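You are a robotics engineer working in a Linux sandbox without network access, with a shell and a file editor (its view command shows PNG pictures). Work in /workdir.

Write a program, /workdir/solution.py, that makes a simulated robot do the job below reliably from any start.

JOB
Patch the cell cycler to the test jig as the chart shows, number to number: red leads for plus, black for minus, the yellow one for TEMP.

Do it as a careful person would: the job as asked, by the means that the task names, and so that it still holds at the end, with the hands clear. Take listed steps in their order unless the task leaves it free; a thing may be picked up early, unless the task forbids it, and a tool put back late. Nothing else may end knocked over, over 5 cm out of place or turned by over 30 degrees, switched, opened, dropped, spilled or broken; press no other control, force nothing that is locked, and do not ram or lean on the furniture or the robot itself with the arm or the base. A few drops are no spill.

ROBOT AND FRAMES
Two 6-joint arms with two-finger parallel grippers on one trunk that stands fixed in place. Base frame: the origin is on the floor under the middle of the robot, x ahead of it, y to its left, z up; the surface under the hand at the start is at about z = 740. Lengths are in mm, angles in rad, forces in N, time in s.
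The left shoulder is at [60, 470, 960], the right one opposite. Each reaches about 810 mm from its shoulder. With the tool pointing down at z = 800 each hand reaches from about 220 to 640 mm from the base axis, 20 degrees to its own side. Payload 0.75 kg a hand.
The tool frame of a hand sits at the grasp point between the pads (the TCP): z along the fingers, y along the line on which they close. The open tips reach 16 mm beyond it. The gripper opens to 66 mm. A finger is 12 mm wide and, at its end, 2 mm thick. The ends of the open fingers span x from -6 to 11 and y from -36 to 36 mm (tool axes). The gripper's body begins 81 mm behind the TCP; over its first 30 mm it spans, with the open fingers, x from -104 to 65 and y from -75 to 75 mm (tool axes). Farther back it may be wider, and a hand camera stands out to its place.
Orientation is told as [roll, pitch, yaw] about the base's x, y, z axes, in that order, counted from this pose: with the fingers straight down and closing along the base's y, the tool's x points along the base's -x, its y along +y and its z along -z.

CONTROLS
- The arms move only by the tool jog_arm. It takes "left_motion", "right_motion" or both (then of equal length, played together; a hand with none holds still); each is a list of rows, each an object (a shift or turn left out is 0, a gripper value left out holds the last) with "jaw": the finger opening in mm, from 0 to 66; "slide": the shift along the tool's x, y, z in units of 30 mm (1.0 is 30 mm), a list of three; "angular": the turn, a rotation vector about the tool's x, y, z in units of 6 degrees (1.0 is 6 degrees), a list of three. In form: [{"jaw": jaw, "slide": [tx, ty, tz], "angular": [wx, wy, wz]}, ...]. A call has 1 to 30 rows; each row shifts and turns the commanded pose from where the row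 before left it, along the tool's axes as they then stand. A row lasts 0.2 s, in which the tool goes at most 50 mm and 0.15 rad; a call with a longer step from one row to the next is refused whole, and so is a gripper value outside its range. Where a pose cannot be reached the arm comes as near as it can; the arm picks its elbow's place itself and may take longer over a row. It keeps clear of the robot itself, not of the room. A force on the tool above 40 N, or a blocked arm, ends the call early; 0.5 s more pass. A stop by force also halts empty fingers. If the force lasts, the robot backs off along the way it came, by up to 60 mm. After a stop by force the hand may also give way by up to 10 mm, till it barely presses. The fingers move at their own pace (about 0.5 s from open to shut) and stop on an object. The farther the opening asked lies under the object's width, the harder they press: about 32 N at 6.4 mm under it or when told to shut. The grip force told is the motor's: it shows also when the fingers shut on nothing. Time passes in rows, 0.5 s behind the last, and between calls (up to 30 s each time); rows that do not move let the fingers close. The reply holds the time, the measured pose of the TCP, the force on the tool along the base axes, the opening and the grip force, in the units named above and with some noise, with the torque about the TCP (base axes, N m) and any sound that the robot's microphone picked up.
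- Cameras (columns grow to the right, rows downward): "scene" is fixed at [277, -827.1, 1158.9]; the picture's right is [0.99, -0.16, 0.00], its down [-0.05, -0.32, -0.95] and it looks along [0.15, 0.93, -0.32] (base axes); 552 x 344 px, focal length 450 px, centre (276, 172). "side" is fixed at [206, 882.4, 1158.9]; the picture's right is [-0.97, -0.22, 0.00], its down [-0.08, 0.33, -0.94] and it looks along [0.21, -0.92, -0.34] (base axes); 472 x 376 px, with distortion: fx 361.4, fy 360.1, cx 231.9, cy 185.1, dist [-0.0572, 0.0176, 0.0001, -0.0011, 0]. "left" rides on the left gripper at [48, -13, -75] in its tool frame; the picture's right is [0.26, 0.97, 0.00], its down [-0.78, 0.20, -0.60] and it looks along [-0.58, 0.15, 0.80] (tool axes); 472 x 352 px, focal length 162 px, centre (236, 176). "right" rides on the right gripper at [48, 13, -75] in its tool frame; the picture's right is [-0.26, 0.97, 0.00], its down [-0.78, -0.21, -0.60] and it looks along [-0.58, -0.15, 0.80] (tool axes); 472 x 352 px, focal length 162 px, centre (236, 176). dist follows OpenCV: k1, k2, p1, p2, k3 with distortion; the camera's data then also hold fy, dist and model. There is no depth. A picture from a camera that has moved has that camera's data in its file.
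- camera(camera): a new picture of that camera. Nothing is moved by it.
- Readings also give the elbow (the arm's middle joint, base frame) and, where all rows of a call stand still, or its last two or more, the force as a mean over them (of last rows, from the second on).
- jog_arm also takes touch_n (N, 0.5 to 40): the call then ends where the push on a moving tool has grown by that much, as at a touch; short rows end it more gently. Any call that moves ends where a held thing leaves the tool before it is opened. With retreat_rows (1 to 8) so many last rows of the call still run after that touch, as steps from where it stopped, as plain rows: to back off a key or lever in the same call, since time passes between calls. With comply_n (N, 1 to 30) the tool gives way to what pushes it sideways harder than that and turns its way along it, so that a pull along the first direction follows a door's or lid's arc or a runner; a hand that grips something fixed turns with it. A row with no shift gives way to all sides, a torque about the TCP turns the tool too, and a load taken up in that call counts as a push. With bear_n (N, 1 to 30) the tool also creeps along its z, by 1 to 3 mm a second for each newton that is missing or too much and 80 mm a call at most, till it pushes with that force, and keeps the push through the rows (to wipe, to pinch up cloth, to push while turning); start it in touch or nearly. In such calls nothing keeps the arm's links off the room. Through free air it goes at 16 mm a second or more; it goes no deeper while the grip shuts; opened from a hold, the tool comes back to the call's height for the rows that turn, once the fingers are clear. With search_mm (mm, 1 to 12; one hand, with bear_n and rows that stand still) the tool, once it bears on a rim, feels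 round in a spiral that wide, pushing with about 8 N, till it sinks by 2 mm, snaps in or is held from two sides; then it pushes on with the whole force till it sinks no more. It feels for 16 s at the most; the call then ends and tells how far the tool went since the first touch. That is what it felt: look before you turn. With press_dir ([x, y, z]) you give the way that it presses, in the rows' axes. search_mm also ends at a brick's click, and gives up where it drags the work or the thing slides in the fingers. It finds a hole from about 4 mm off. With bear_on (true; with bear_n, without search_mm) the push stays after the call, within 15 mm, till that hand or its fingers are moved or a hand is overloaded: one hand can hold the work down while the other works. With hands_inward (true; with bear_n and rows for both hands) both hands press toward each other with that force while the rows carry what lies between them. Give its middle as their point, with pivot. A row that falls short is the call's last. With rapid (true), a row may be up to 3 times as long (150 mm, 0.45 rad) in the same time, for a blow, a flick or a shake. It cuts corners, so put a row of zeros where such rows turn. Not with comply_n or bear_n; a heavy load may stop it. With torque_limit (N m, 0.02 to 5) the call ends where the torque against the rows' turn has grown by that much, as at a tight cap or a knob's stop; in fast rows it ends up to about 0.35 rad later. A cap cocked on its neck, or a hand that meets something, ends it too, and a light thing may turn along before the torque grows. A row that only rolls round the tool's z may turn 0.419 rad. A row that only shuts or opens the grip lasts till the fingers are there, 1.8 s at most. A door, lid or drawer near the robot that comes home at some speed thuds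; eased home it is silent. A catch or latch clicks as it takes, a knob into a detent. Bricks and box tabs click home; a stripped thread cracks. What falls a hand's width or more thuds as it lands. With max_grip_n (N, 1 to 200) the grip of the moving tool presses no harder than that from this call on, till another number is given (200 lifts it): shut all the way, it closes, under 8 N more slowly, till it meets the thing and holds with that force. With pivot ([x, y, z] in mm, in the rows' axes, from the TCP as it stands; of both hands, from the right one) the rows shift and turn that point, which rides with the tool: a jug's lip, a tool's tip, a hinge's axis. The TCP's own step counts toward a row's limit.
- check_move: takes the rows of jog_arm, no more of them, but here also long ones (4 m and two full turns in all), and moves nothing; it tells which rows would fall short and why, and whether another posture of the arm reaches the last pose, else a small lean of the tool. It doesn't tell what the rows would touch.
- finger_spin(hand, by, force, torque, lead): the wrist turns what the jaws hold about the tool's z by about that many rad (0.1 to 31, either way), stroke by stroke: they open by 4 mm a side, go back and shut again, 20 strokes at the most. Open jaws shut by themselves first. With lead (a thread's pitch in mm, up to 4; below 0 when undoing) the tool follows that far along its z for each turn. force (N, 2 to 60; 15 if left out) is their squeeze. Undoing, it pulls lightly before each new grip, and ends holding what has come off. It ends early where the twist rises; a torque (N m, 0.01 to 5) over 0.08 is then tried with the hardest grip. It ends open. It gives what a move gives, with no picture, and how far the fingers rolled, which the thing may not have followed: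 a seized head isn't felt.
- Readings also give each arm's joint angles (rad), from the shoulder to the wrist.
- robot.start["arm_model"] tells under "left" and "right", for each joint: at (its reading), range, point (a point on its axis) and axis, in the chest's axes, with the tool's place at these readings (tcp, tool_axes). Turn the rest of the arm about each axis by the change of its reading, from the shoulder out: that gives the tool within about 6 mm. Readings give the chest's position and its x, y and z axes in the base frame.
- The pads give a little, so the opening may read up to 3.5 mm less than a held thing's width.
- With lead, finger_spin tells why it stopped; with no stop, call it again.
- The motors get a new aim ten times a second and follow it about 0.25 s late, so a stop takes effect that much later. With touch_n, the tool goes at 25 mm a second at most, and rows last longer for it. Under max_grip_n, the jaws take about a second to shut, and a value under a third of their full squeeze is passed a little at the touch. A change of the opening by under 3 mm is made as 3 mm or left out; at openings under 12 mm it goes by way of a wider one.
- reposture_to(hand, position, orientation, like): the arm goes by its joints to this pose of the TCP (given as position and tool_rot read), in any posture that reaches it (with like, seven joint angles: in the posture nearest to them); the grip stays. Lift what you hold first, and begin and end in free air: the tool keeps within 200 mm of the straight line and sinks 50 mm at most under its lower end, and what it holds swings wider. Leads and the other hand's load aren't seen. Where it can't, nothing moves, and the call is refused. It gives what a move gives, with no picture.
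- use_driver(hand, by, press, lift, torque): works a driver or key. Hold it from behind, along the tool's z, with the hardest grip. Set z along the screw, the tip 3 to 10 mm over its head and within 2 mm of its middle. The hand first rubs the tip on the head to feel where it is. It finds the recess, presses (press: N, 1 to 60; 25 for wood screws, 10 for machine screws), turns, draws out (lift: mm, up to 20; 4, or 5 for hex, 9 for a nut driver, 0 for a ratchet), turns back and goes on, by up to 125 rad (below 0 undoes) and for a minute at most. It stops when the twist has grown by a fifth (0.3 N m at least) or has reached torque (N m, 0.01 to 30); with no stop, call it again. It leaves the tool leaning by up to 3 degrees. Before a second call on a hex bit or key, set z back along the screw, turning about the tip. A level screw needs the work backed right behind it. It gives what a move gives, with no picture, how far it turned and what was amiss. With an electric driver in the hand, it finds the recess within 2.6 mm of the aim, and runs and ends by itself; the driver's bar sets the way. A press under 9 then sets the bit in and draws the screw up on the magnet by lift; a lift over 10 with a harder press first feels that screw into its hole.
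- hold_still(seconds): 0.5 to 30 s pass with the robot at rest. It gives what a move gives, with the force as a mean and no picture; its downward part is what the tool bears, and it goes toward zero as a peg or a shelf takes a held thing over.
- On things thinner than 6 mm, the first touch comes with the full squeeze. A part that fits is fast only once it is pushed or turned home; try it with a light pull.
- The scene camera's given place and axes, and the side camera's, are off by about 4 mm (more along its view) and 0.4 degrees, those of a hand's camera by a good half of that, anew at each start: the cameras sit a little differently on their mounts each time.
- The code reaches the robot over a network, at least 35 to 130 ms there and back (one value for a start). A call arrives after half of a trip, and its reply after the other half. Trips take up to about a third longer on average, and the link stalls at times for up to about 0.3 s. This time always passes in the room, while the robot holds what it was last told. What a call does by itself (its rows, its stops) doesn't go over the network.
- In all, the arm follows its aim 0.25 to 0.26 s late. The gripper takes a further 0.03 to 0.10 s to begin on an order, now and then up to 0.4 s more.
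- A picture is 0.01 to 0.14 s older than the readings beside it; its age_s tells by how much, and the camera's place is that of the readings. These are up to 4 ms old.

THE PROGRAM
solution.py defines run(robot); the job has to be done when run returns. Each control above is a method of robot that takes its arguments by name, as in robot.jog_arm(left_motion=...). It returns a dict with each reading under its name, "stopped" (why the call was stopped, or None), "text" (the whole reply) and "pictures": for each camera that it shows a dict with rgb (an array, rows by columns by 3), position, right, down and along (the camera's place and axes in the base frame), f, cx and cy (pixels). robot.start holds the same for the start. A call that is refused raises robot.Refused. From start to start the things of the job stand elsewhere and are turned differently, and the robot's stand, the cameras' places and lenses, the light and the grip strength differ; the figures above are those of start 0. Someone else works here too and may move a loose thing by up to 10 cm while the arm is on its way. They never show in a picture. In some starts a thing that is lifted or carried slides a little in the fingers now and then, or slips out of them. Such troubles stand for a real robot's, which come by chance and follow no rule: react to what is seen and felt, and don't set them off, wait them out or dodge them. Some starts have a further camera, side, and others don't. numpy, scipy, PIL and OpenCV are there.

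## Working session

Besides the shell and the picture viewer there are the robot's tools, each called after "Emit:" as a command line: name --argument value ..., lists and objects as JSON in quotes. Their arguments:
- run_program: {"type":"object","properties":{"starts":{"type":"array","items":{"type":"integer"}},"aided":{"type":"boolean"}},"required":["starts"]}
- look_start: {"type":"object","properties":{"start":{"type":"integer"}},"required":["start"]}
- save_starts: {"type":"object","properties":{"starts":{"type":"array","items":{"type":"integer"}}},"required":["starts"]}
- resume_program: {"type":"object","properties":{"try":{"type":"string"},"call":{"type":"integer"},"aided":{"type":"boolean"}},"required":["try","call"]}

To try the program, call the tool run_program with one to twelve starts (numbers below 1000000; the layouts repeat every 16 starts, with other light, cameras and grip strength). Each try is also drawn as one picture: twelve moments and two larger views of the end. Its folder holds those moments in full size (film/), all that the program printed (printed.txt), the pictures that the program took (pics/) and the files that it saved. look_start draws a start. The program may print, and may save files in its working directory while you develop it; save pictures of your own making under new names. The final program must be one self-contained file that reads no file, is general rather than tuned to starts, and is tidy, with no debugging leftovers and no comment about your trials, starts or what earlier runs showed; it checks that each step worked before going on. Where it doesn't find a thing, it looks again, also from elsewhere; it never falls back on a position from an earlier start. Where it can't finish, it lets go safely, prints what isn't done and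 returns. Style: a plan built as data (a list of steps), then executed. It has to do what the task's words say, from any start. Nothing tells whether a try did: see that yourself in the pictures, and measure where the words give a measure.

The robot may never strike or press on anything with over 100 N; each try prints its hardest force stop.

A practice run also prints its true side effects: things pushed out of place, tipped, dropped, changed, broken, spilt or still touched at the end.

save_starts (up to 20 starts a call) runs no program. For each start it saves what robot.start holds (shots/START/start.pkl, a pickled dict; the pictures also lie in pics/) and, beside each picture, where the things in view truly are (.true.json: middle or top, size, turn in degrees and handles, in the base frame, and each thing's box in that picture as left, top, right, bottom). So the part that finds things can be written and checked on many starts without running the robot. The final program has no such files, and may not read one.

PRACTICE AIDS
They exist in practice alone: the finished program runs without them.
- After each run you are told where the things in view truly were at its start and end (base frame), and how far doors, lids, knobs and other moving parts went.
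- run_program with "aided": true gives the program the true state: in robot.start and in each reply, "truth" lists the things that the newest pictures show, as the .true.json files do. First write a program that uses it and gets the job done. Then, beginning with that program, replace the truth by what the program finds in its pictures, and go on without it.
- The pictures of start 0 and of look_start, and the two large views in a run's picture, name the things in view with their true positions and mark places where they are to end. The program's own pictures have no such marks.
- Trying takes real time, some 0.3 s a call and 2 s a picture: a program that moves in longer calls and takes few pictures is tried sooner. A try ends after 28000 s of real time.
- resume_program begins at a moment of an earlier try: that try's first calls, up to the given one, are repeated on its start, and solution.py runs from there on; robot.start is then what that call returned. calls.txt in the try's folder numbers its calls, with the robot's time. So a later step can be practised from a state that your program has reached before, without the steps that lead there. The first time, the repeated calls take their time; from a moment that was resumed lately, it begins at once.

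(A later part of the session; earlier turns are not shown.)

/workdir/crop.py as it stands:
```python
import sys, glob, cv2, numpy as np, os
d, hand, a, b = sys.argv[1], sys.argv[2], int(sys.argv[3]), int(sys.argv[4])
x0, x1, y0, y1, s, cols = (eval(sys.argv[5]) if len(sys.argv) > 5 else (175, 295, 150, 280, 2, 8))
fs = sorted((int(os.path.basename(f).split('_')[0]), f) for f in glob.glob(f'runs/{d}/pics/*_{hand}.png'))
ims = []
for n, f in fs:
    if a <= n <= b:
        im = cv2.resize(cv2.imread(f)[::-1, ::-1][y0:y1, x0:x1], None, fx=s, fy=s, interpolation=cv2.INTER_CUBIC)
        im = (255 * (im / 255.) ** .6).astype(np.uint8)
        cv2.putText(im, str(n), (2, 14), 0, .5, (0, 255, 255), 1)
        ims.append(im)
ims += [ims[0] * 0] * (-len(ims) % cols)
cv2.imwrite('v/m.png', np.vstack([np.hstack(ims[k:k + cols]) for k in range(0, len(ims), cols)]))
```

View /workdir/v/m.png

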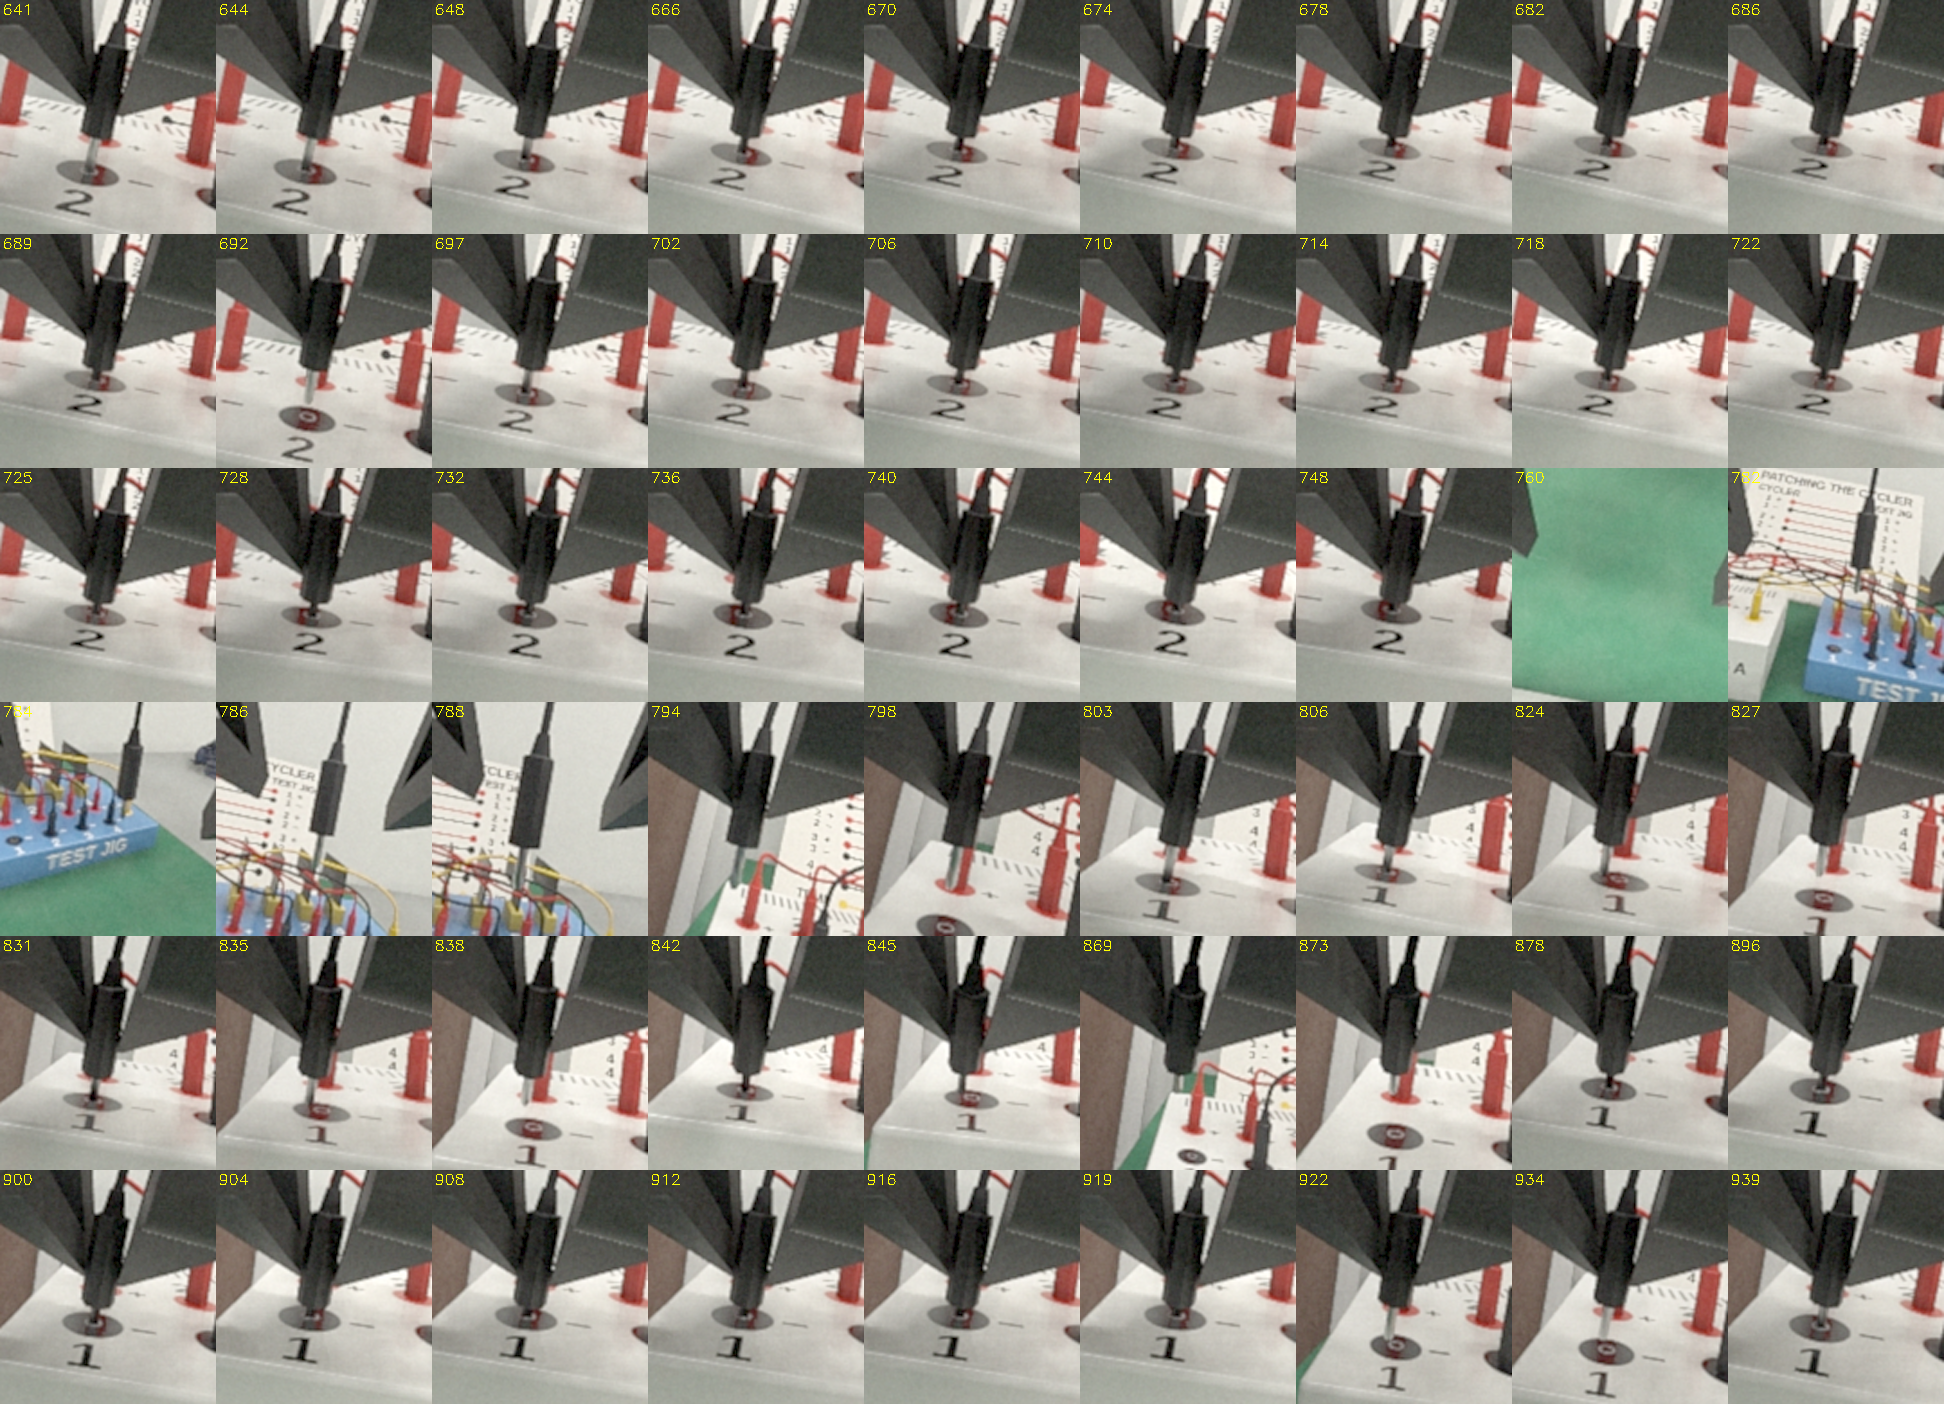

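```bash
cd /workdir && python crop.py 038_start4000 left 949 951 "(80,320,150,270,4,2)"; cat dev.py | head -150; cat r1.py mk.sh
```

```text
import pickle,time,traceback,zlib
np.set_printoptions(precision=1,suppress=True,linewidth=200)
LOG=[];T0=time.time()
def wrap_(cls,name,after):
    f=getattr(cls,name)
    def g(s,*a,**k):
        r=f(s,*a,**k);after(s,r,*a,**k);return r
    setattr(cls,name,g)
def _look(s,v,*a,**k):
    if traceback.extract_stack()[-3].name in('depth',) and TRUTH and traceback.extract_stack()[-4].name=='seat':print('  T%d'%len(LOG),*['%d,%d,%d t%d y%d'%(*t[1],t[3] or 0,t[2] or 0) for t in truth(s.pose[0],25)],end='')
    v.tag=len(LOG);v.found=[]
    LOG.append(('cam',dict(pic=v.picture,hand=s.hand,q=s.q,state=s.world.state.copy(),width=s.opening,where=traceback.extract_stack()[-3].name,found=v.found,held=s.plug and vars(s.plug).copy(),call=CALLS[0],truth=list(TRUTH))))
wrap_(Arm,'look',_look)
def _fol(v,p,near,*a):
    v.found.append(vars(p).copy())
    if len(a)<2:print('  follow',v.tag,p.centre,p.centre-near.centre,(p.axis*57)[:2],round(p.score,2))
wrap_(HandView,'follow',_fol)
_hp=hanging_plug
def hanging_plug(views,c,near):
    t=time.process_time();p=_hp(views,c,near);print('  hang',views[0].tag,p.centre,(p.axis*57)[:2],round(p.score,2),truth(p.centre,80),round(time.process_time()-t,1));return p
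def _lying(v,P,*a):
    v.found+=[vars(p).copy() for p in P];print('  lying',v.tag,[(p.centre.round().astype(int).tolist(),round(np.degrees(p.yaw)),round(float(p.score),2)) for p in P])
wrap_(HandView,'lying_plugs',_lying)
def _h(p):return p and (np.array([p.centre@HELD_AXIS,p.centre[1],p.centre@HELD_DEPTH,p.axis[1]*57,p.axis@HELD_DEPTH*57]),round(float(p.score),2))
wrap_(Job,'grip',lambda s,r,arm,*a,**k:print('  grip',arm.hand,_h(arm.plug),arm.opening))
wrap_(Job,'check_grip',lambda s,r,arm,*a,**k:print('  check',len(LOG)-1,arm.hand,_h(arm.plug),arm.opening,'trim %.0f'%(1e3*arm.trim)))
JOINTS=[];CUR={}
def _at(arm):
    j,n=CUR['j'],CUR['n'];a=unit(j.over(arm,n,0)[1]@HELD_DEPTH*[1,1,0]);return np.array([a,np.cross(Z,a),Z])@j.offset(arm,n)
_sw=Job.sweep
def sweep(s,arm,*a):
    print('  wipe',arm.hand[0],end=' ');r=_sw(s,arm,*a);print('OK' if r else 'FAIL','trim %.0f'%(1e3*arm.trim));return r
Job.sweep=sweep
_se=Job.seat
def seat_(s,arm,*a):
    print('  push',arm.hand[0],_at(arm),end=' ');r=_se(s,arm,*a);print(_at(arm),'snap' if arm.snapped else 'SILENT','OK' if r else 'FAIL');return r
Job.seat=seat_
wrap_(Arm,'wipe',lambda s,r,*a:print('%.0f,%.0f,%.0f/%.0f'%(*(_at(s)*[1,1,10]),s.force[2]),end=' '))
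wrap_(Job,'depth',lambda s,r,arm,n:print('=>',_at(arm),'F%.0f'%arm.force[2],end=' '))
wrap_(Arm,'settle',lambda s,r,p,R:print('  settle',CALLS[0],p-s.pose[0]))
wrap_(Arm,'read',lambda s,r,reply:hasattr(s,'aim') and JOINTS.append((s.hand,CALLS[0],s.q,s.aim,s.force,s.torque,[f.name for f in traceback.extract_stack()[-7:-2]])))
CALLS=[0];TRUTH=[];CP={}
class Spy:
    def __init__(s,r):s.r=r;s.start=r.start;s.Refused=r.Refused;LOG.append(('start',r.start))
    def __getattr__(s,n):
        def f(**k):
            try:o=getattr(s.r,n)(**k)
            except s.r.Refused as e:
                print('  REFUSED',n,str(e)[:200]);raise
            CALLS[0]+=1
            if o.get('truth') and n=='camera':TRUTH[:]=o['truth'] if isinstance(o['truth'],list) else [o['truth']]
            if n=='camera' and 'heard' in o['text']:print('  NOTE camera',o['text'])
            if n!='camera':
                LOG.append((n,{a:b for a,b in o.items() if a not in('pictures','truth','text')}))
                x=[l for l in o['text'].split('\n') if not l.startswith(('the left tool went','the right tool went','stops so far','stopped in row','left_','right_','chest','time_s','left joints','right joints'))]
                if (x and x!=['heard: snap']) or (o['stopped'] and 'sank' not in o['stopped']):print('  NOTE',CALLS[0],n,o['stopped'],x)
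            return o
        return f
def snap(robot,cams=('scene','side')):
    for k in cams:
        if k in robot.start['pictures']:LOG.append(('fixed',dict(pic=robot.camera(camera=k)['pictures'][k],name=k)))
def truth(near,r=60):
    return [(t['name'][0],t['centre'],t.get('yaw'),t.get('tilt')) for t in TRUTH if 'plug' in t.get('name','') and norm(np.array(t['centre'])-near)<r]
def _plain(x):
    if isinstance(x,Plug):return ('PLUG',dict(vars(x)))
    if isinstance(x,Arm):return ('ARM',x.hand)
    if isinstance(x,dict):return {_plain(k):_plain(v) for k,v in x.items()}
    if isinstance(x,list):return [_plain(v) for v in x]
    return x
def _rich(x,j):
    if isinstance(x,tuple) and len(x)==2 and isinstance(x[0],str):
        if x[0]=='PLUG':
            p=Plug(None,None,None);vars(p).update(x[1]);return p
        if x[0]=='ARM':return j.arms[HANDS.index(x[1])]
    if isinstance(x,dict):return {_rich(k,j):_rich(v,j) for k,v in x.items()}
    if isinstance(x,list):return [_rich(v,j) for v in x]
    return x
def _parts(j):return dict(job=j,world=j.world,**dict(zip(HANDS,j.arms)))
def checkpoint(j):
    CP[CALLS[0]]=pickle.dumps({n:{k:_plain(v) for k,v in vars(o).items() if k not in('robot','world','arms','chain','other','view')} for n,o in _parts(j).items()})
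_init=Job.__init__
def __init__(j,robot):
    if 'RESUME' in globals():
        start,cp,CALLS[0]=pickle.loads(zlib.decompress(RESUME));robot.start=start;LOG[0]=('start',start)
    _init(j,robot);CUR['j']=j
    if 'RESUME' in globals():
        for n,d in pickle.loads(cp).items():vars(_parts(j)[n]).update({k:_rich(v,j) for k,v in d.items()})
        CUR['skip']=j.at
Job.__init__=__init__
class Stop(Exception):pass
def traced(f):
    def g(j,name):
        if CUR.get('skip',(f.__name__,name))!=(f.__name__,name):return
        CUR.pop('skip',0);CUR['n']=name;j.at=(f.__name__,name)
        if j.at==globals().get('UNTIL'):raise Stop()
        print('==',name,f.__name__,CALLS[0],len(LOG));checkpoint(j)
        try:
            globals().get('HOOKS',{}).pop(j.at,lambda j:0)(j)
            f(j,name)
        except Mishap as e:
            print('\nMISHAP',name,CALLS[0],len(LOG),end=' ');snap(j.arms[0].robot);CUR['fails']=CUR.get('fails',0)+1
            if CUR['fails']>globals().get('MAXFAIL',8):print(e);raise Stop()
            raise
    return g
PLAN=[(traced(f),n) for f,n in PLAN];Job.recover=traced(Job.recover);Job.put_down=traced(Job.put_down)
_run=run
def run(robot):
    robot=Spy(robot)
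    try:_run(robot)
    except Stop:print('STOP')
    except Exception:print(traceback.format_exc()[-900:])
    snap(robot);finish()
def finish():
    pickle.dump(JOINTS,open('joints.pkl','wb'));pickle.dump(CP,open('cp.pkl','wb'))
    print('real s',round(time.time()-T0));pickle.dump(LOG,open('log.pkl','wb'));print('\n'*3000)
MAXFAIL=7
# mk.sh script [run call]
cd /workdir; cat src/[1-5]*.py > lib.py; cat src/*.py dev.py $1 > solution.py
[ -n "$2" ] && python - $2 $3 <<'F'
import sys,pickle,glob,zlib,numpy as np
r=glob.glob('runs/'+sys.argv[1]+'*')[0];s=pickle.load(open(r+'/log.pkl','rb'))[0][1];s.pop('truth',None)
for p in s['pictures'].values():p['rgb']=np.zeros((2,2,3),np.uint8)
c=int(sys.argv[2]);open('solution.py','a').write('\nRESUME=%r\n'%zlib.compress(pickle.dumps((s,pickle.load(open(r+'/cp.pkl','rb'))[c],c))))
F
python -c "import solution"
```

View /workdir/v/m.png

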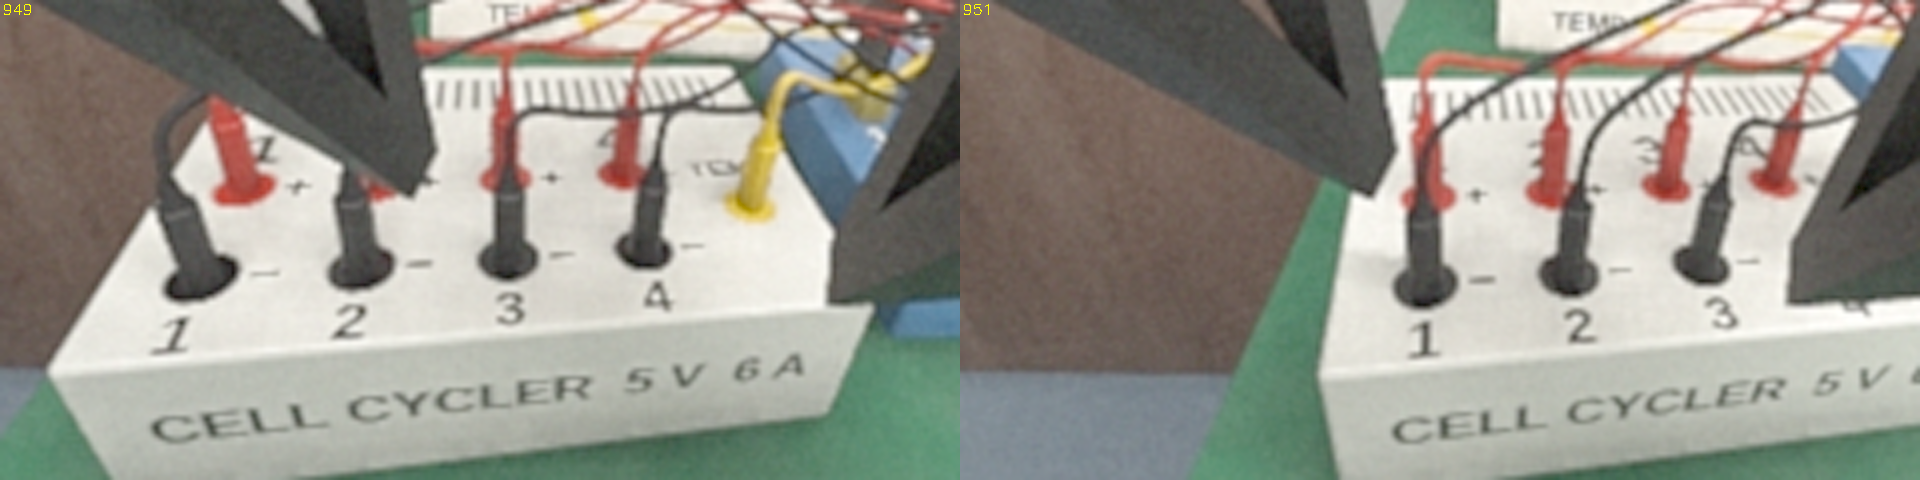

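```bash
cd /workdir && cp solution.py old/solution_038_clean.py && cp -r src old/src_038 && sh mk.sh r1.py && cat sum.sh && grep -h "push" runs/036_start*/printed.txt | awk '{n=gsub(/=>/,"=>"); c[$2" "n]++} END{for(k in c) print k, c[k]}' | sort
```

```text
cd /workdir; date; n=${1:-$(ls runs | tail -1 | cut -c1-3)}
for r in runs/$n*; do echo "## $r leads $(grep -c '^==.*let_go' $r/printed.txt) wipes $(grep -c ' wipe ' $r/printed.txt) pushes $(grep -c ' push ' $r/printed.txt)"; grep -E 'MISHAP|NOTE|REFUSED|Error|real s|ot done' $r/printed.txt | sed 's/; the commanded pose is now the measured one//; s/approached as far as the arm can//' | cut -c1-170 | head -${2:-14}; done
l 0 77
l 1 21
l 2 3
l 3 3
l 4 1
l 5 3
l 7 1
r 0 67
r 1 36
r 2 4
r 3 1
```

Emit:
run_program --starts '[4000,70002,103,108]' --aided true

```text
start 4000: the program ran to its end; ended at 1034 s after 642 calls; force stops 0; side effects: none; picture: runs/039_start4000/film.png
truly, at the start (base frame, mm): red lead middle [297.0, 329.0, 742.0]; red plug middle [412.0, 335.0, 746.0], turned 85.0 degrees; red plug middle [409.0, 302.0, 746.0], turned 85.0 degrees; black lead middle [304.0, 254.0, 742.0]; black plug middle [418.0, 265.0, 746.0], turned 88.0 degrees; black plug middle [417.0, 232.0, 746.0], turned 88.0 degrees; red lead middle [312.0, 187.0, 742.0]; red plug middle [425.0, 200.0, 746.0], turned 88.0 degrees; red plug middle [425.0, 167.0, 746.0], turned 88.0 degrees; black lead middle [284.0, 102.0, 742.0]; black plug middle [397.0, 129.0, 746.0], turned 97.0 degrees; black plug middle [397.0, 96.0, 746.0], turned 90.0 degrees; yellow lead middle [296.0, 57.0, 743.0]; yellow plug middle [407.0, 63.0, 746.0], turned 82.0 degrees; yellow plug middle [411.0, 29.0, 746.0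], turned 84.0 degrees; red lead middle [312.0, -16.0, 742.0]
truly, at the end (base frame, mm): red lead middle [605.0, 52.0, 853.0]; red plug middle [582.0, -85.0, 794.0], turned -54.0 degrees; red plug middle [552.0, 185.0, 819.0], turned -88.0 degrees; black lead middle [561.0, 51.0, 856.0]; black plug middle [540.0, -87.0, 794.0], turned -50.0 degrees; black plug middle [510.0, 185.0, 819.0], turned -92.0 degrees; red lead middle [606.0, 99.0, 850.0]; red plug middle [581.0, -39.0, 794.0], turned -48.0 degrees; red plug middle [552.0, 231.0, 819.0], turned -86.0 degrees; black lead middle [562.0, 5.0, 857.0]; black plug middle [542.0, -133.0, 794.0], turned -49.0 degrees; black plug middle [510.0, 139.0, 819.0], turned -96.0 degrees; yellow lead middle [582.0, -41.0, 857.0]; yellow plug middle [564.0, -178.0, 794.0], turned -41.0 degrees; yellow plug middle [530.0, 93.0, 819.0], turned -113.0 degrees; red lead middle [604.0, 147.0, 843.0]

start 70002: the program ran to its end; ended at 999 s after 617 calls; force stops 0; side effects: none; picture: runs/039_start70002/film.png
truly, at the start (base frame, mm): red lead middle [318.0, 293.0, 742.0]; red plug middle [427.0, 329.0, 746.0], turned 100.0 degrees; red plug middle [433.0, 296.0, 746.0], turned 100.0 degrees; black lead middle [321.0, 242.0, 742.0]; black plug middle [434.0, 260.0, 746.0], turned 91.0 degrees; black plug middle [435.0, 227.0, 746.0], turned 91.0 degrees; red lead middle [297.0, 183.0, 742.0]; red plug middle [411.0, 197.0, 746.0], turned 89.0 degrees; red plug middle [410.0, 164.0, 746.0], turned 89.0 degrees; black lead middle [307.0, 108.0, 742.0]; black plug middle [419.0, 131.0, 746.0], turned 93.0 degrees; black plug middle [421.0, 98.0, 746.0], turned 93.0 degrees; yellow lead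 middle [290.0, 37.0, 742.0]; yellow plug middle [401.0, 65.0, 746.0], turned 96.0 degrees; yellow plug middle [404.0, 32.0, 746.0], turned 96.0 degrees; red lead middle [312.0, -16.0, 742.0]
truly, at the end (base frame, mm): red lead middle [589.0, 46.0, 852.0]; red plug middle [550.0, -90.0, 794.0], turned -54.0 degrees; red plug middle [552.0, 185.0, 819.0], turned -87.0 degrees; black lead middle [542.0, 44.0, 861.0]; black plug middle [508.0, -93.0, 794.0], turned -52.0 degrees; black plug middle [510.0, 185.0, 819.0], turned -91.0 degrees; red lead middle [589.0, 93.0, 847.0]; red plug middle [547.0, -44.0, 794.0], turned -41.0 degrees; red plug middle [552.0, 231.0, 819.0], turned -88.0 degrees; black lead middle [545.0, -2.0, 864.0]; black plug middle [512.0, -139.0, 794.0], turned -48.0 degrees; black plug middle [510.0, 139.0, 819.0], turned -95.0 degrees; yellow lead middle [568.0, -47.0, 858.0]; yellow plug middle [535.0, -183.0, 794.0], turned -47.0 degrees; yellow plug middle [530.0, 93.0, 819.0], turned -102.0 degrees; red lead middle [586.0, 140.0, 843.0]

start 103: the program ran to its end; ended at 1102 s after 670 calls; force stops 0; side effects: none; picture: runs/039_start103/film.png
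truly, at the start (base frame, mm): red lead middle [291.0, 320.0, 742.0]; red plug middle [406.0, 328.0, 746.0], turned 85.0 degrees; red plug middle [403.0, 295.0, 746.0], turned 85.0 degrees; black lead middle [312.0, 248.0, 742.0]; black plug middle [425.0, 264.0, 746.0], turned 90.0 degrees; black plug middle [425.0, 232.0, 746.0], turned 90.0 degrees; red lead middle [307.0, 183.0, 742.0]; red plug middle [420.0, 200.0, 746.0], turned 90.0 degrees; red plug middle [420.0, 167.0, 746.0], turned 90.0 degrees; black lead middle [308.0, 114.0, 743.0]; black plug middle [418.0, 136.0, 746.0], turned 89.0 degrees; black plug middle [424.0, 102.0, 746.0], turned 93.0 degrees; yellow lead middle [261.0, 95.0, 743.0]; yellow plug middle [370.0, 59.0, 746.0], turned 68.0 degrees; yellow plug middle [356.0, 31.0, 746.0], turned 64.0 degrees; red lead middle [350.0, -20.0, 742.0]
truly, at the end (base frame, mm): red lead middle [612.0, 100.0, 849.0]; red plug middle [597.0, -41.0, 794.0], turned -31.0 degrees; red plug middle [552.0, 231.0, 819.0], turned -102.0 degrees; black lead middle [566.0, 50.0, 861.0]; black plug middle [556.0, -87.0, 794.0], turned -49.0 degrees; black plug middle [510.0, 185.0, 819.0], turned -95.0 degrees; red lead middle [612.0, 146.0, 846.0]; red plug middle [596.0, 5.0, 794.0], turned -40.0 degrees; red plug middle [552.0, 277.0, 819.0], turned -97.0 degrees; black lead middle [545.0, 5.0, 824.0]; black plug middle [557.0, -133.0, 794.0], turned 61.0 degrees; black plug middle [510.0, 139.0, 819.0], turned 83.0 degrees; yellow lead middle [589.0, -40.0, 856.0]; yellow plug middle [578.0, -179.0, 794.0], turned -49.0 degrees; yellow plug middle [530.0, 93.0, 819.0], turned -97.0 degrees; red lead middle [609.0, 54.0, 851.0]

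start 108: the program ran to its end; ended at 1007 s after 622 calls; force stops 0; side effects: none; picture: runs/039_start108/film.png
truly, at the start (base frame, mm): red lead middle [304.0, 309.0, 742.0]; red plug middle [418.0, 326.0, 746.0], turned 90.0 degrees; red plug middle [418.0, 293.0, 746.0], turned 90.0 degrees; black lead middle [307.0, 254.0, 742.0]; black plug middle [422.0, 264.0, 746.0], turned 87.0 degrees; black plug middle [420.0, 231.0, 746.0], turned 87.0 degrees; red lead middle [318.0, 179.0, 742.0]; red plug middle [431.0, 197.0, 746.0], turned 91.0 degrees; red plug middle [432.0, 164.0, 746.0], turned 91.0 degrees; black lead middle [314.0, 114.0, 742.0]; black plug middle [428.0, 132.0, 746.0], turned 91.0 degrees; black plug middle [428.0, 99.0, 746.0], turned 91.0 degrees; yellow lead middle [301.0, 59.0, 742.0]; yellow plug middle [415.0, 66.0, 746.0], turned 85.0 degrees; yellow plug middle [412.0, 33.0, 746.0], turned 85.0 degrees; red lead middle [295.0, -33.0, 742.0]
truly, at the end (base frame, mm): red lead middle [588.0, 49.0, 852.0]; red plug middle [545.0, -83.0, 794.0], turned -48.0 degrees; red plug middle [552.0, 185.0, 819.0], turned -92.0 degrees; black lead middle [544.0, 48.0, 854.0]; black plug middle [503.0, -85.0, 794.0], turned -44.0 degrees; black plug middle [510.0, 185.0, 819.0], turned -96.0 degrees; red lead middle [589.0, 96.0, 846.0]; red plug middle [543.0, -37.0, 794.0], turned -45.0 degrees; red plug middle [552.0, 231.0, 819.0], turned -87.0 degrees; black lead middle [545.0, 1.0, 855.0]; black plug middle [505.0, -131.0, 794.0], turned -40.0 degrees; black plug middle [510.0, 139.0, 819.0], turned -107.0 degrees; yellow lead middle [567.0, -45.0, 858.0]; yellow plug middle [526.0, -176.0, 794.0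], turned -49.0 degrees; yellow plug middle [530.0, 93.0, 819.0], turned -100.0 degrees; red lead middle [587.0, 143.0, 842.0]
```

```bash
cd /workdir && cat > slow.py <<'E'
import sys, glob, re
lim = int(sys.argv[1])
for run in sys.argv[2:]:
    for d in sorted(glob.glob(f'runs/{run}*')):
        name = None; chk = {}
        for l in open(d + '/printed.txt'):
            if l.startswith('=='): name = l.split()[1]; call = l.split()[3]
            if l.startswith('  check'): chk[l.split()[2][0]] = re.sub(r'\s+', ' ', l[l.index('[') :].strip())
            if l.startswith('  push') and l.count('=>') >= lim:
                print(d[5:], name, call, chk[l.split()[1]]); print('   ', re.sub(r'\s+', ' ', l).replace('[ ', '['))
E
python slow.py 2 036 039; echo; python slow.py 1 039_start4000
```

```text
036_start49 1- 581 [ 9.9, 0.1, 4. , -0.4, -0.3]), 0.77) 9.9 trim 2
     push l [0.6 -0.1 -8.1] => [0.4 -0. -12.6] F15 => [1.1 0. -14.9] F21 => [-1.1 0.3 -14.5] F-11 [-1.1 0.3 -14.5] SILENT OK 
036_start50 2- 546 [10.2, 0.5, 2.6, 0.6, -5.6]), 0.79) 10.2 trim -4
     push l [-1.1 0.3 -8.5] => [1. 0.2 -9.7] F24 => [1.1 0.2 -9.9] F22 [0.9 -0.4 -14.8] snap OK 
036_start50 1- 621 [10.8, -0. , 6.6, -0.2, -5.6]), 0.65) 10.2 trim 3
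     push r [1. -0.1 -7. ] => [0.1 -0.2 -12. ] F14 => [0.1 -0.1 -14.8] F27 => [-1. -0.4 -14.1] F-11 [-1. -0.4 -14.1] SILENT OK 
036_start51 4+ 256 [ 9.4, -0.3, 9.5, -0.4, -0. ]), 0.82) 10.3 trim -5
     push r [1.2 -0.4 -3.7] => [-0.6 -0.7 -7.5] F18 => [-0.3 -0.4 -9.6] F24 [1.1 0. -14.6] snap OK 
036_start52 4- 366 [10.4, -0.3, 5.3, 0.1, -4. ]), 0.71) 10.5 trim 3
     push r [3. -0.1 -4.8] => [1.1 -0.3 -8.6] F17 => [0.8 -0.4 -9.1] F21 [1.8 -0.1 -15.2] snap OK 
036_start52 4- 366 [ 9.3, 0.6, 8.5, 0.9, -0.8]), 0.77) 10.5 trim 2
     push l [4.4 1.1 -5.5] => [3.8 0.8 -7.3] F18 => [3.4 0.6 -7.9] F26 => [3.5 0.7 -8.1] F23 => [2.4 0.8 -10.5] F23 => [2.2 0.7 -10.9] F27 [0.8 0.7 -15.8] snap OK 
036_start52 1- 591 [ 10.2, 0.1, 2.2, 2.8, -12.7]), 0.6) 10.5 trim -1
     push l [2.5 0.2 -3.5] => [-3.5 0.6 -8.5] F18 => [-3.6 0.7 -9.6] F21 [-3.7 0.2 -18.1] snap OK 
036_start53 4- 370 [10.7, 0.2, 10.1, -0.2, -1.4]), 0.75) 10.4 trim 5
     push l [1.5 -0.2 -8.1] => [2.3 -0. -8.9] F18 => [2.2 0. -9.5] F24 => [2.7 -0.2 -10.2] F26 => [3.1 -0.1 -10.3] F22 => [2.6 -0.1 -10.9] F27 [1.6 -0.6 -15.9] snap OK 
036_start53 3- 475 [ 7.3, -0.7, 8.4, -2.8, -4.2]), 0.61) 10.4 trim 4
     push l [-1.1 -2. -7.3] => [0.5 -2.1 -9.6] F21 => [0.7 -2.4 -10.1] F23 => [1.3 -2.1 -10.6] F26 => [1.4 -2.2 -10.7] F23 => [1.4 -2.2 -10.9] F25 => [1.8 -2.3 -11.3] F25 => [-1. -2.8 -16.8] F-11 [-1. -2.8 -16.8] SILENT OK 
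036_start53 1- 690 [10.6, 0. , 4.7, -1.5, -7.9]), 0.81) 10.4 trim 1
     push l [-0.8 -0.8 -7.6] => [-0.8 -0.7 -8. ] F20 => [-1.8 -0.6 -12. ] F22 [-0.6 -1.4 -20.7] snap OK 
036_start54 1- 578 [ 7.6, -0.2, 8.5, 0.3, 0.8]), 0.68) 10.4 trim -4
     push r [-0.9 -0.2 -2.9] => [-0.9 -0.3 -8.6] F18 => [-0.3 -0.1 -9.6] F25 [0.4 0.3 -14.2] snap OK 
036_start55 3+ 189 [10.4, 0.1, 4.6, 0. , -0. ]), 0.87) 9.9 trim 10
     push l [6.9 -0. -4.1] => [4.4 0. -5.9] F19 => [4.1 -0.2 -6.7] F23 => [3.9 0. -7.4] F21 [-1. 0.4 -16.3] snap OK 
036_start55 TEMP 338 [ 7.2, 0. , 8.2, -0. , -0. ]), 0.8) 10.2 trim 9
     push l [0.5 0.3 -8.2] => [1.2 0.1 -9.3] F23 => [1.2 0.2 -9.9] F24 => [2.3 0.1 -11.1] F26 => [2.4 0.2 -11.3] F22 [0.8 -0.2 -15.9] snap OK 
036_start55 4- 413 [11.7, -0.2, 3.4, 0.1, -2.5]), 0.78) 9.9 trim 5
     push r [1.6 0. -4.1] => [0.5 -0.2 -8.8] F20 => [0.9 -0. -10.3] F24 [1.1 0.3 -16. ] snap OK 
036_start55 3- 501 [ 6.6, 0.2, 9.1, -0.2, -2.3]), 0.66) 10.2 trim 8
     push l [2.2 -0.3 -8.3] => [2.6 -0.1 -8.7] F18 => [2.4 0.1 -9.4] F22 => [2.6 -0.1 -10. ] F23 => [2.7 -0.1 -10. ] F22 => [2.4 0. -10.4] F27 [1. -0.4 -15.7] snap OK 
036_start61 4+ 247 [10.5, 0. , 2.2, 0.2, 0. ]), 0.87) 10.0 trim 3
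     push l [0.6 -0.1 -7.9] => [0.6 0.2 -11.2] F15 => [-0.2 0.3 -19.1] F21 => [-1.6 0.5 -19.1] F-8 [-1.6 0.5 -19.1] SILENT OK 
039_start103 3- 432 [ 9.3, -0.1, 7.4, -0.4, -0. ]), 0.79) 10.2 trim 11
     push l [1.3 -0.5 -7.5] => [1.3 -0.5 -8.4] F20 => [1.3 -0.4 -9. ] F22 => [1.8 -0.5 -9.5] F28 => [1.9 -0.4 -9.5] F19 => [2. -0.4 -9.9] F28 => [-0.2 -0.1 -14.8] F16 => [-0.7 -0. -14.7] F-12 [-0.7 -0. -14.7] SILENT OK 
039_start4000 4+ 248 [10.1, -0.2, 9.6, -0.5, -3.2]), 0.86) 10.3 trim -6
     push r [1.7 -0.1 -3. ] => [-0.4 -0.4 -7.8] F16 => [-0.2 -0.3 -9.8] F25 [0.3 0.3 -14.4] snap OK 
039_start4000 4- 377 [12.5, 0.4, 3.2, 2.9, -3. ]), 0.81) 10.3 trim -7
     push r [-2.5 1.5 -3.5] => [-1.2 1.5 -7.8] F20 => [-0.7 1.4 -8.3] F24 => [1. 1.4 -10.3] F20 [-1.7 0.9 -14.8] snap OK 
039_start4000 3- 447 [10.9, -0.2, 5. , 0. , -3.7]), 0.67) 10.3 trim -11
     push r [-0.5 -0.2 -4.6] => [-1. -0.4 -8.3] F22 => [-0.8 -0.2 -9. ] F24 [0.6 0.2 -14.6] snap OK 
039_start4000 1- 592 [11.4, 0.1, 5.3, -0.3, -3.1]), 0.77) 10.3 trim -2
     push l [0.2 0. -8.4] => [0.4 -0.2 -8.7] F20 => [0.3 -0.2 -10. ] F23 [1.4 -0.7 -14.5] snap OK 
039_start70002 1- 574 [12.9, 0. , 3.2, -2.2, -6.3]), 0.87) 10.3 trim -10
     push l [-2.4 -0.9 -4.5] => [-1.4 -0.8 -7.4] F20 => [-0.5 -0.5 -7.7] F24 [-0.3 -0.3 -15.1] snap OK 

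039_start4000 2+ 116 [11.7, -0.3, 4.2, 0.3, -0. ]), 0.89) 10.3 trim -1
     push r [0.5 -0.2 -4. ] => [-0.4 -0.4 -11.5] F17 [-0.5 -0.2 -14.3] snap OK 
039_start4000 3+ 180 [10. , -0.2, 3.7, -0.1, -0. ]), 0.84) 10.3 trim -1
     push r [0.3 -0.3 -4.1] => [-0.6 -0.3 -9.3] F18 [0.1 0.2 -14.2] snap OK 
039_start4000 4+ 248 [10.1, -0.2, 9.6, -0.5, -3.2]), 0.86) 10.3 trim -6
     push r [1.7 -0.1 -3. ] => [-0.4 -0.4 -7.8] F16 => [-0.2 -0.3 -9.8] F25 [0.3 0.3 -14.4] snap OK 
039_start4000 4- 377 [12.5, 0.4, 3.2, 2.9, -3. ]), 0.81) 10.3 trim -7
     push r [-2.5 1.5 -3.5] => [-1.2 1.5 -7.8] F20 => [-0.7 1.4 -8.3] F24 => [1. 1.4 -10.3] F20 [-1.7 0.9 -14.8] snap OK 
039_start4000 3- 447 [10.9, -0.2, 5. , 0. , -3.7]), 0.67) 10.3 trim -11
     push r [-0.5 -0.2 -4.6] => [-1. -0.4 -8.3] F22 => [-0.8 -0.2 -9. ] F24 [0.6 0.2 -14.6] snap OK 
039_start4000 2- 520 [10.6, -0.1, 5.2, -0.8, -1.2]), 0.78) 10.3 trim -3
     push l [-0.3 -0.5 -4.8] => [-0.7 -0.3 -9.3] F19 [-1. -0.5 -14.1] snap OK 
039_start4000 1- 592 [11.4, 0.1, 5.3, -0.3, -3.1]), 0.77) 10.3 trim -2
     push l [0.2 0. -8.4] => [0.4 -0.2 -8.7] F20 => [0.3 -0.2 -10. ] F23 [1.4 -0.7 -14.5] snap OK 
```

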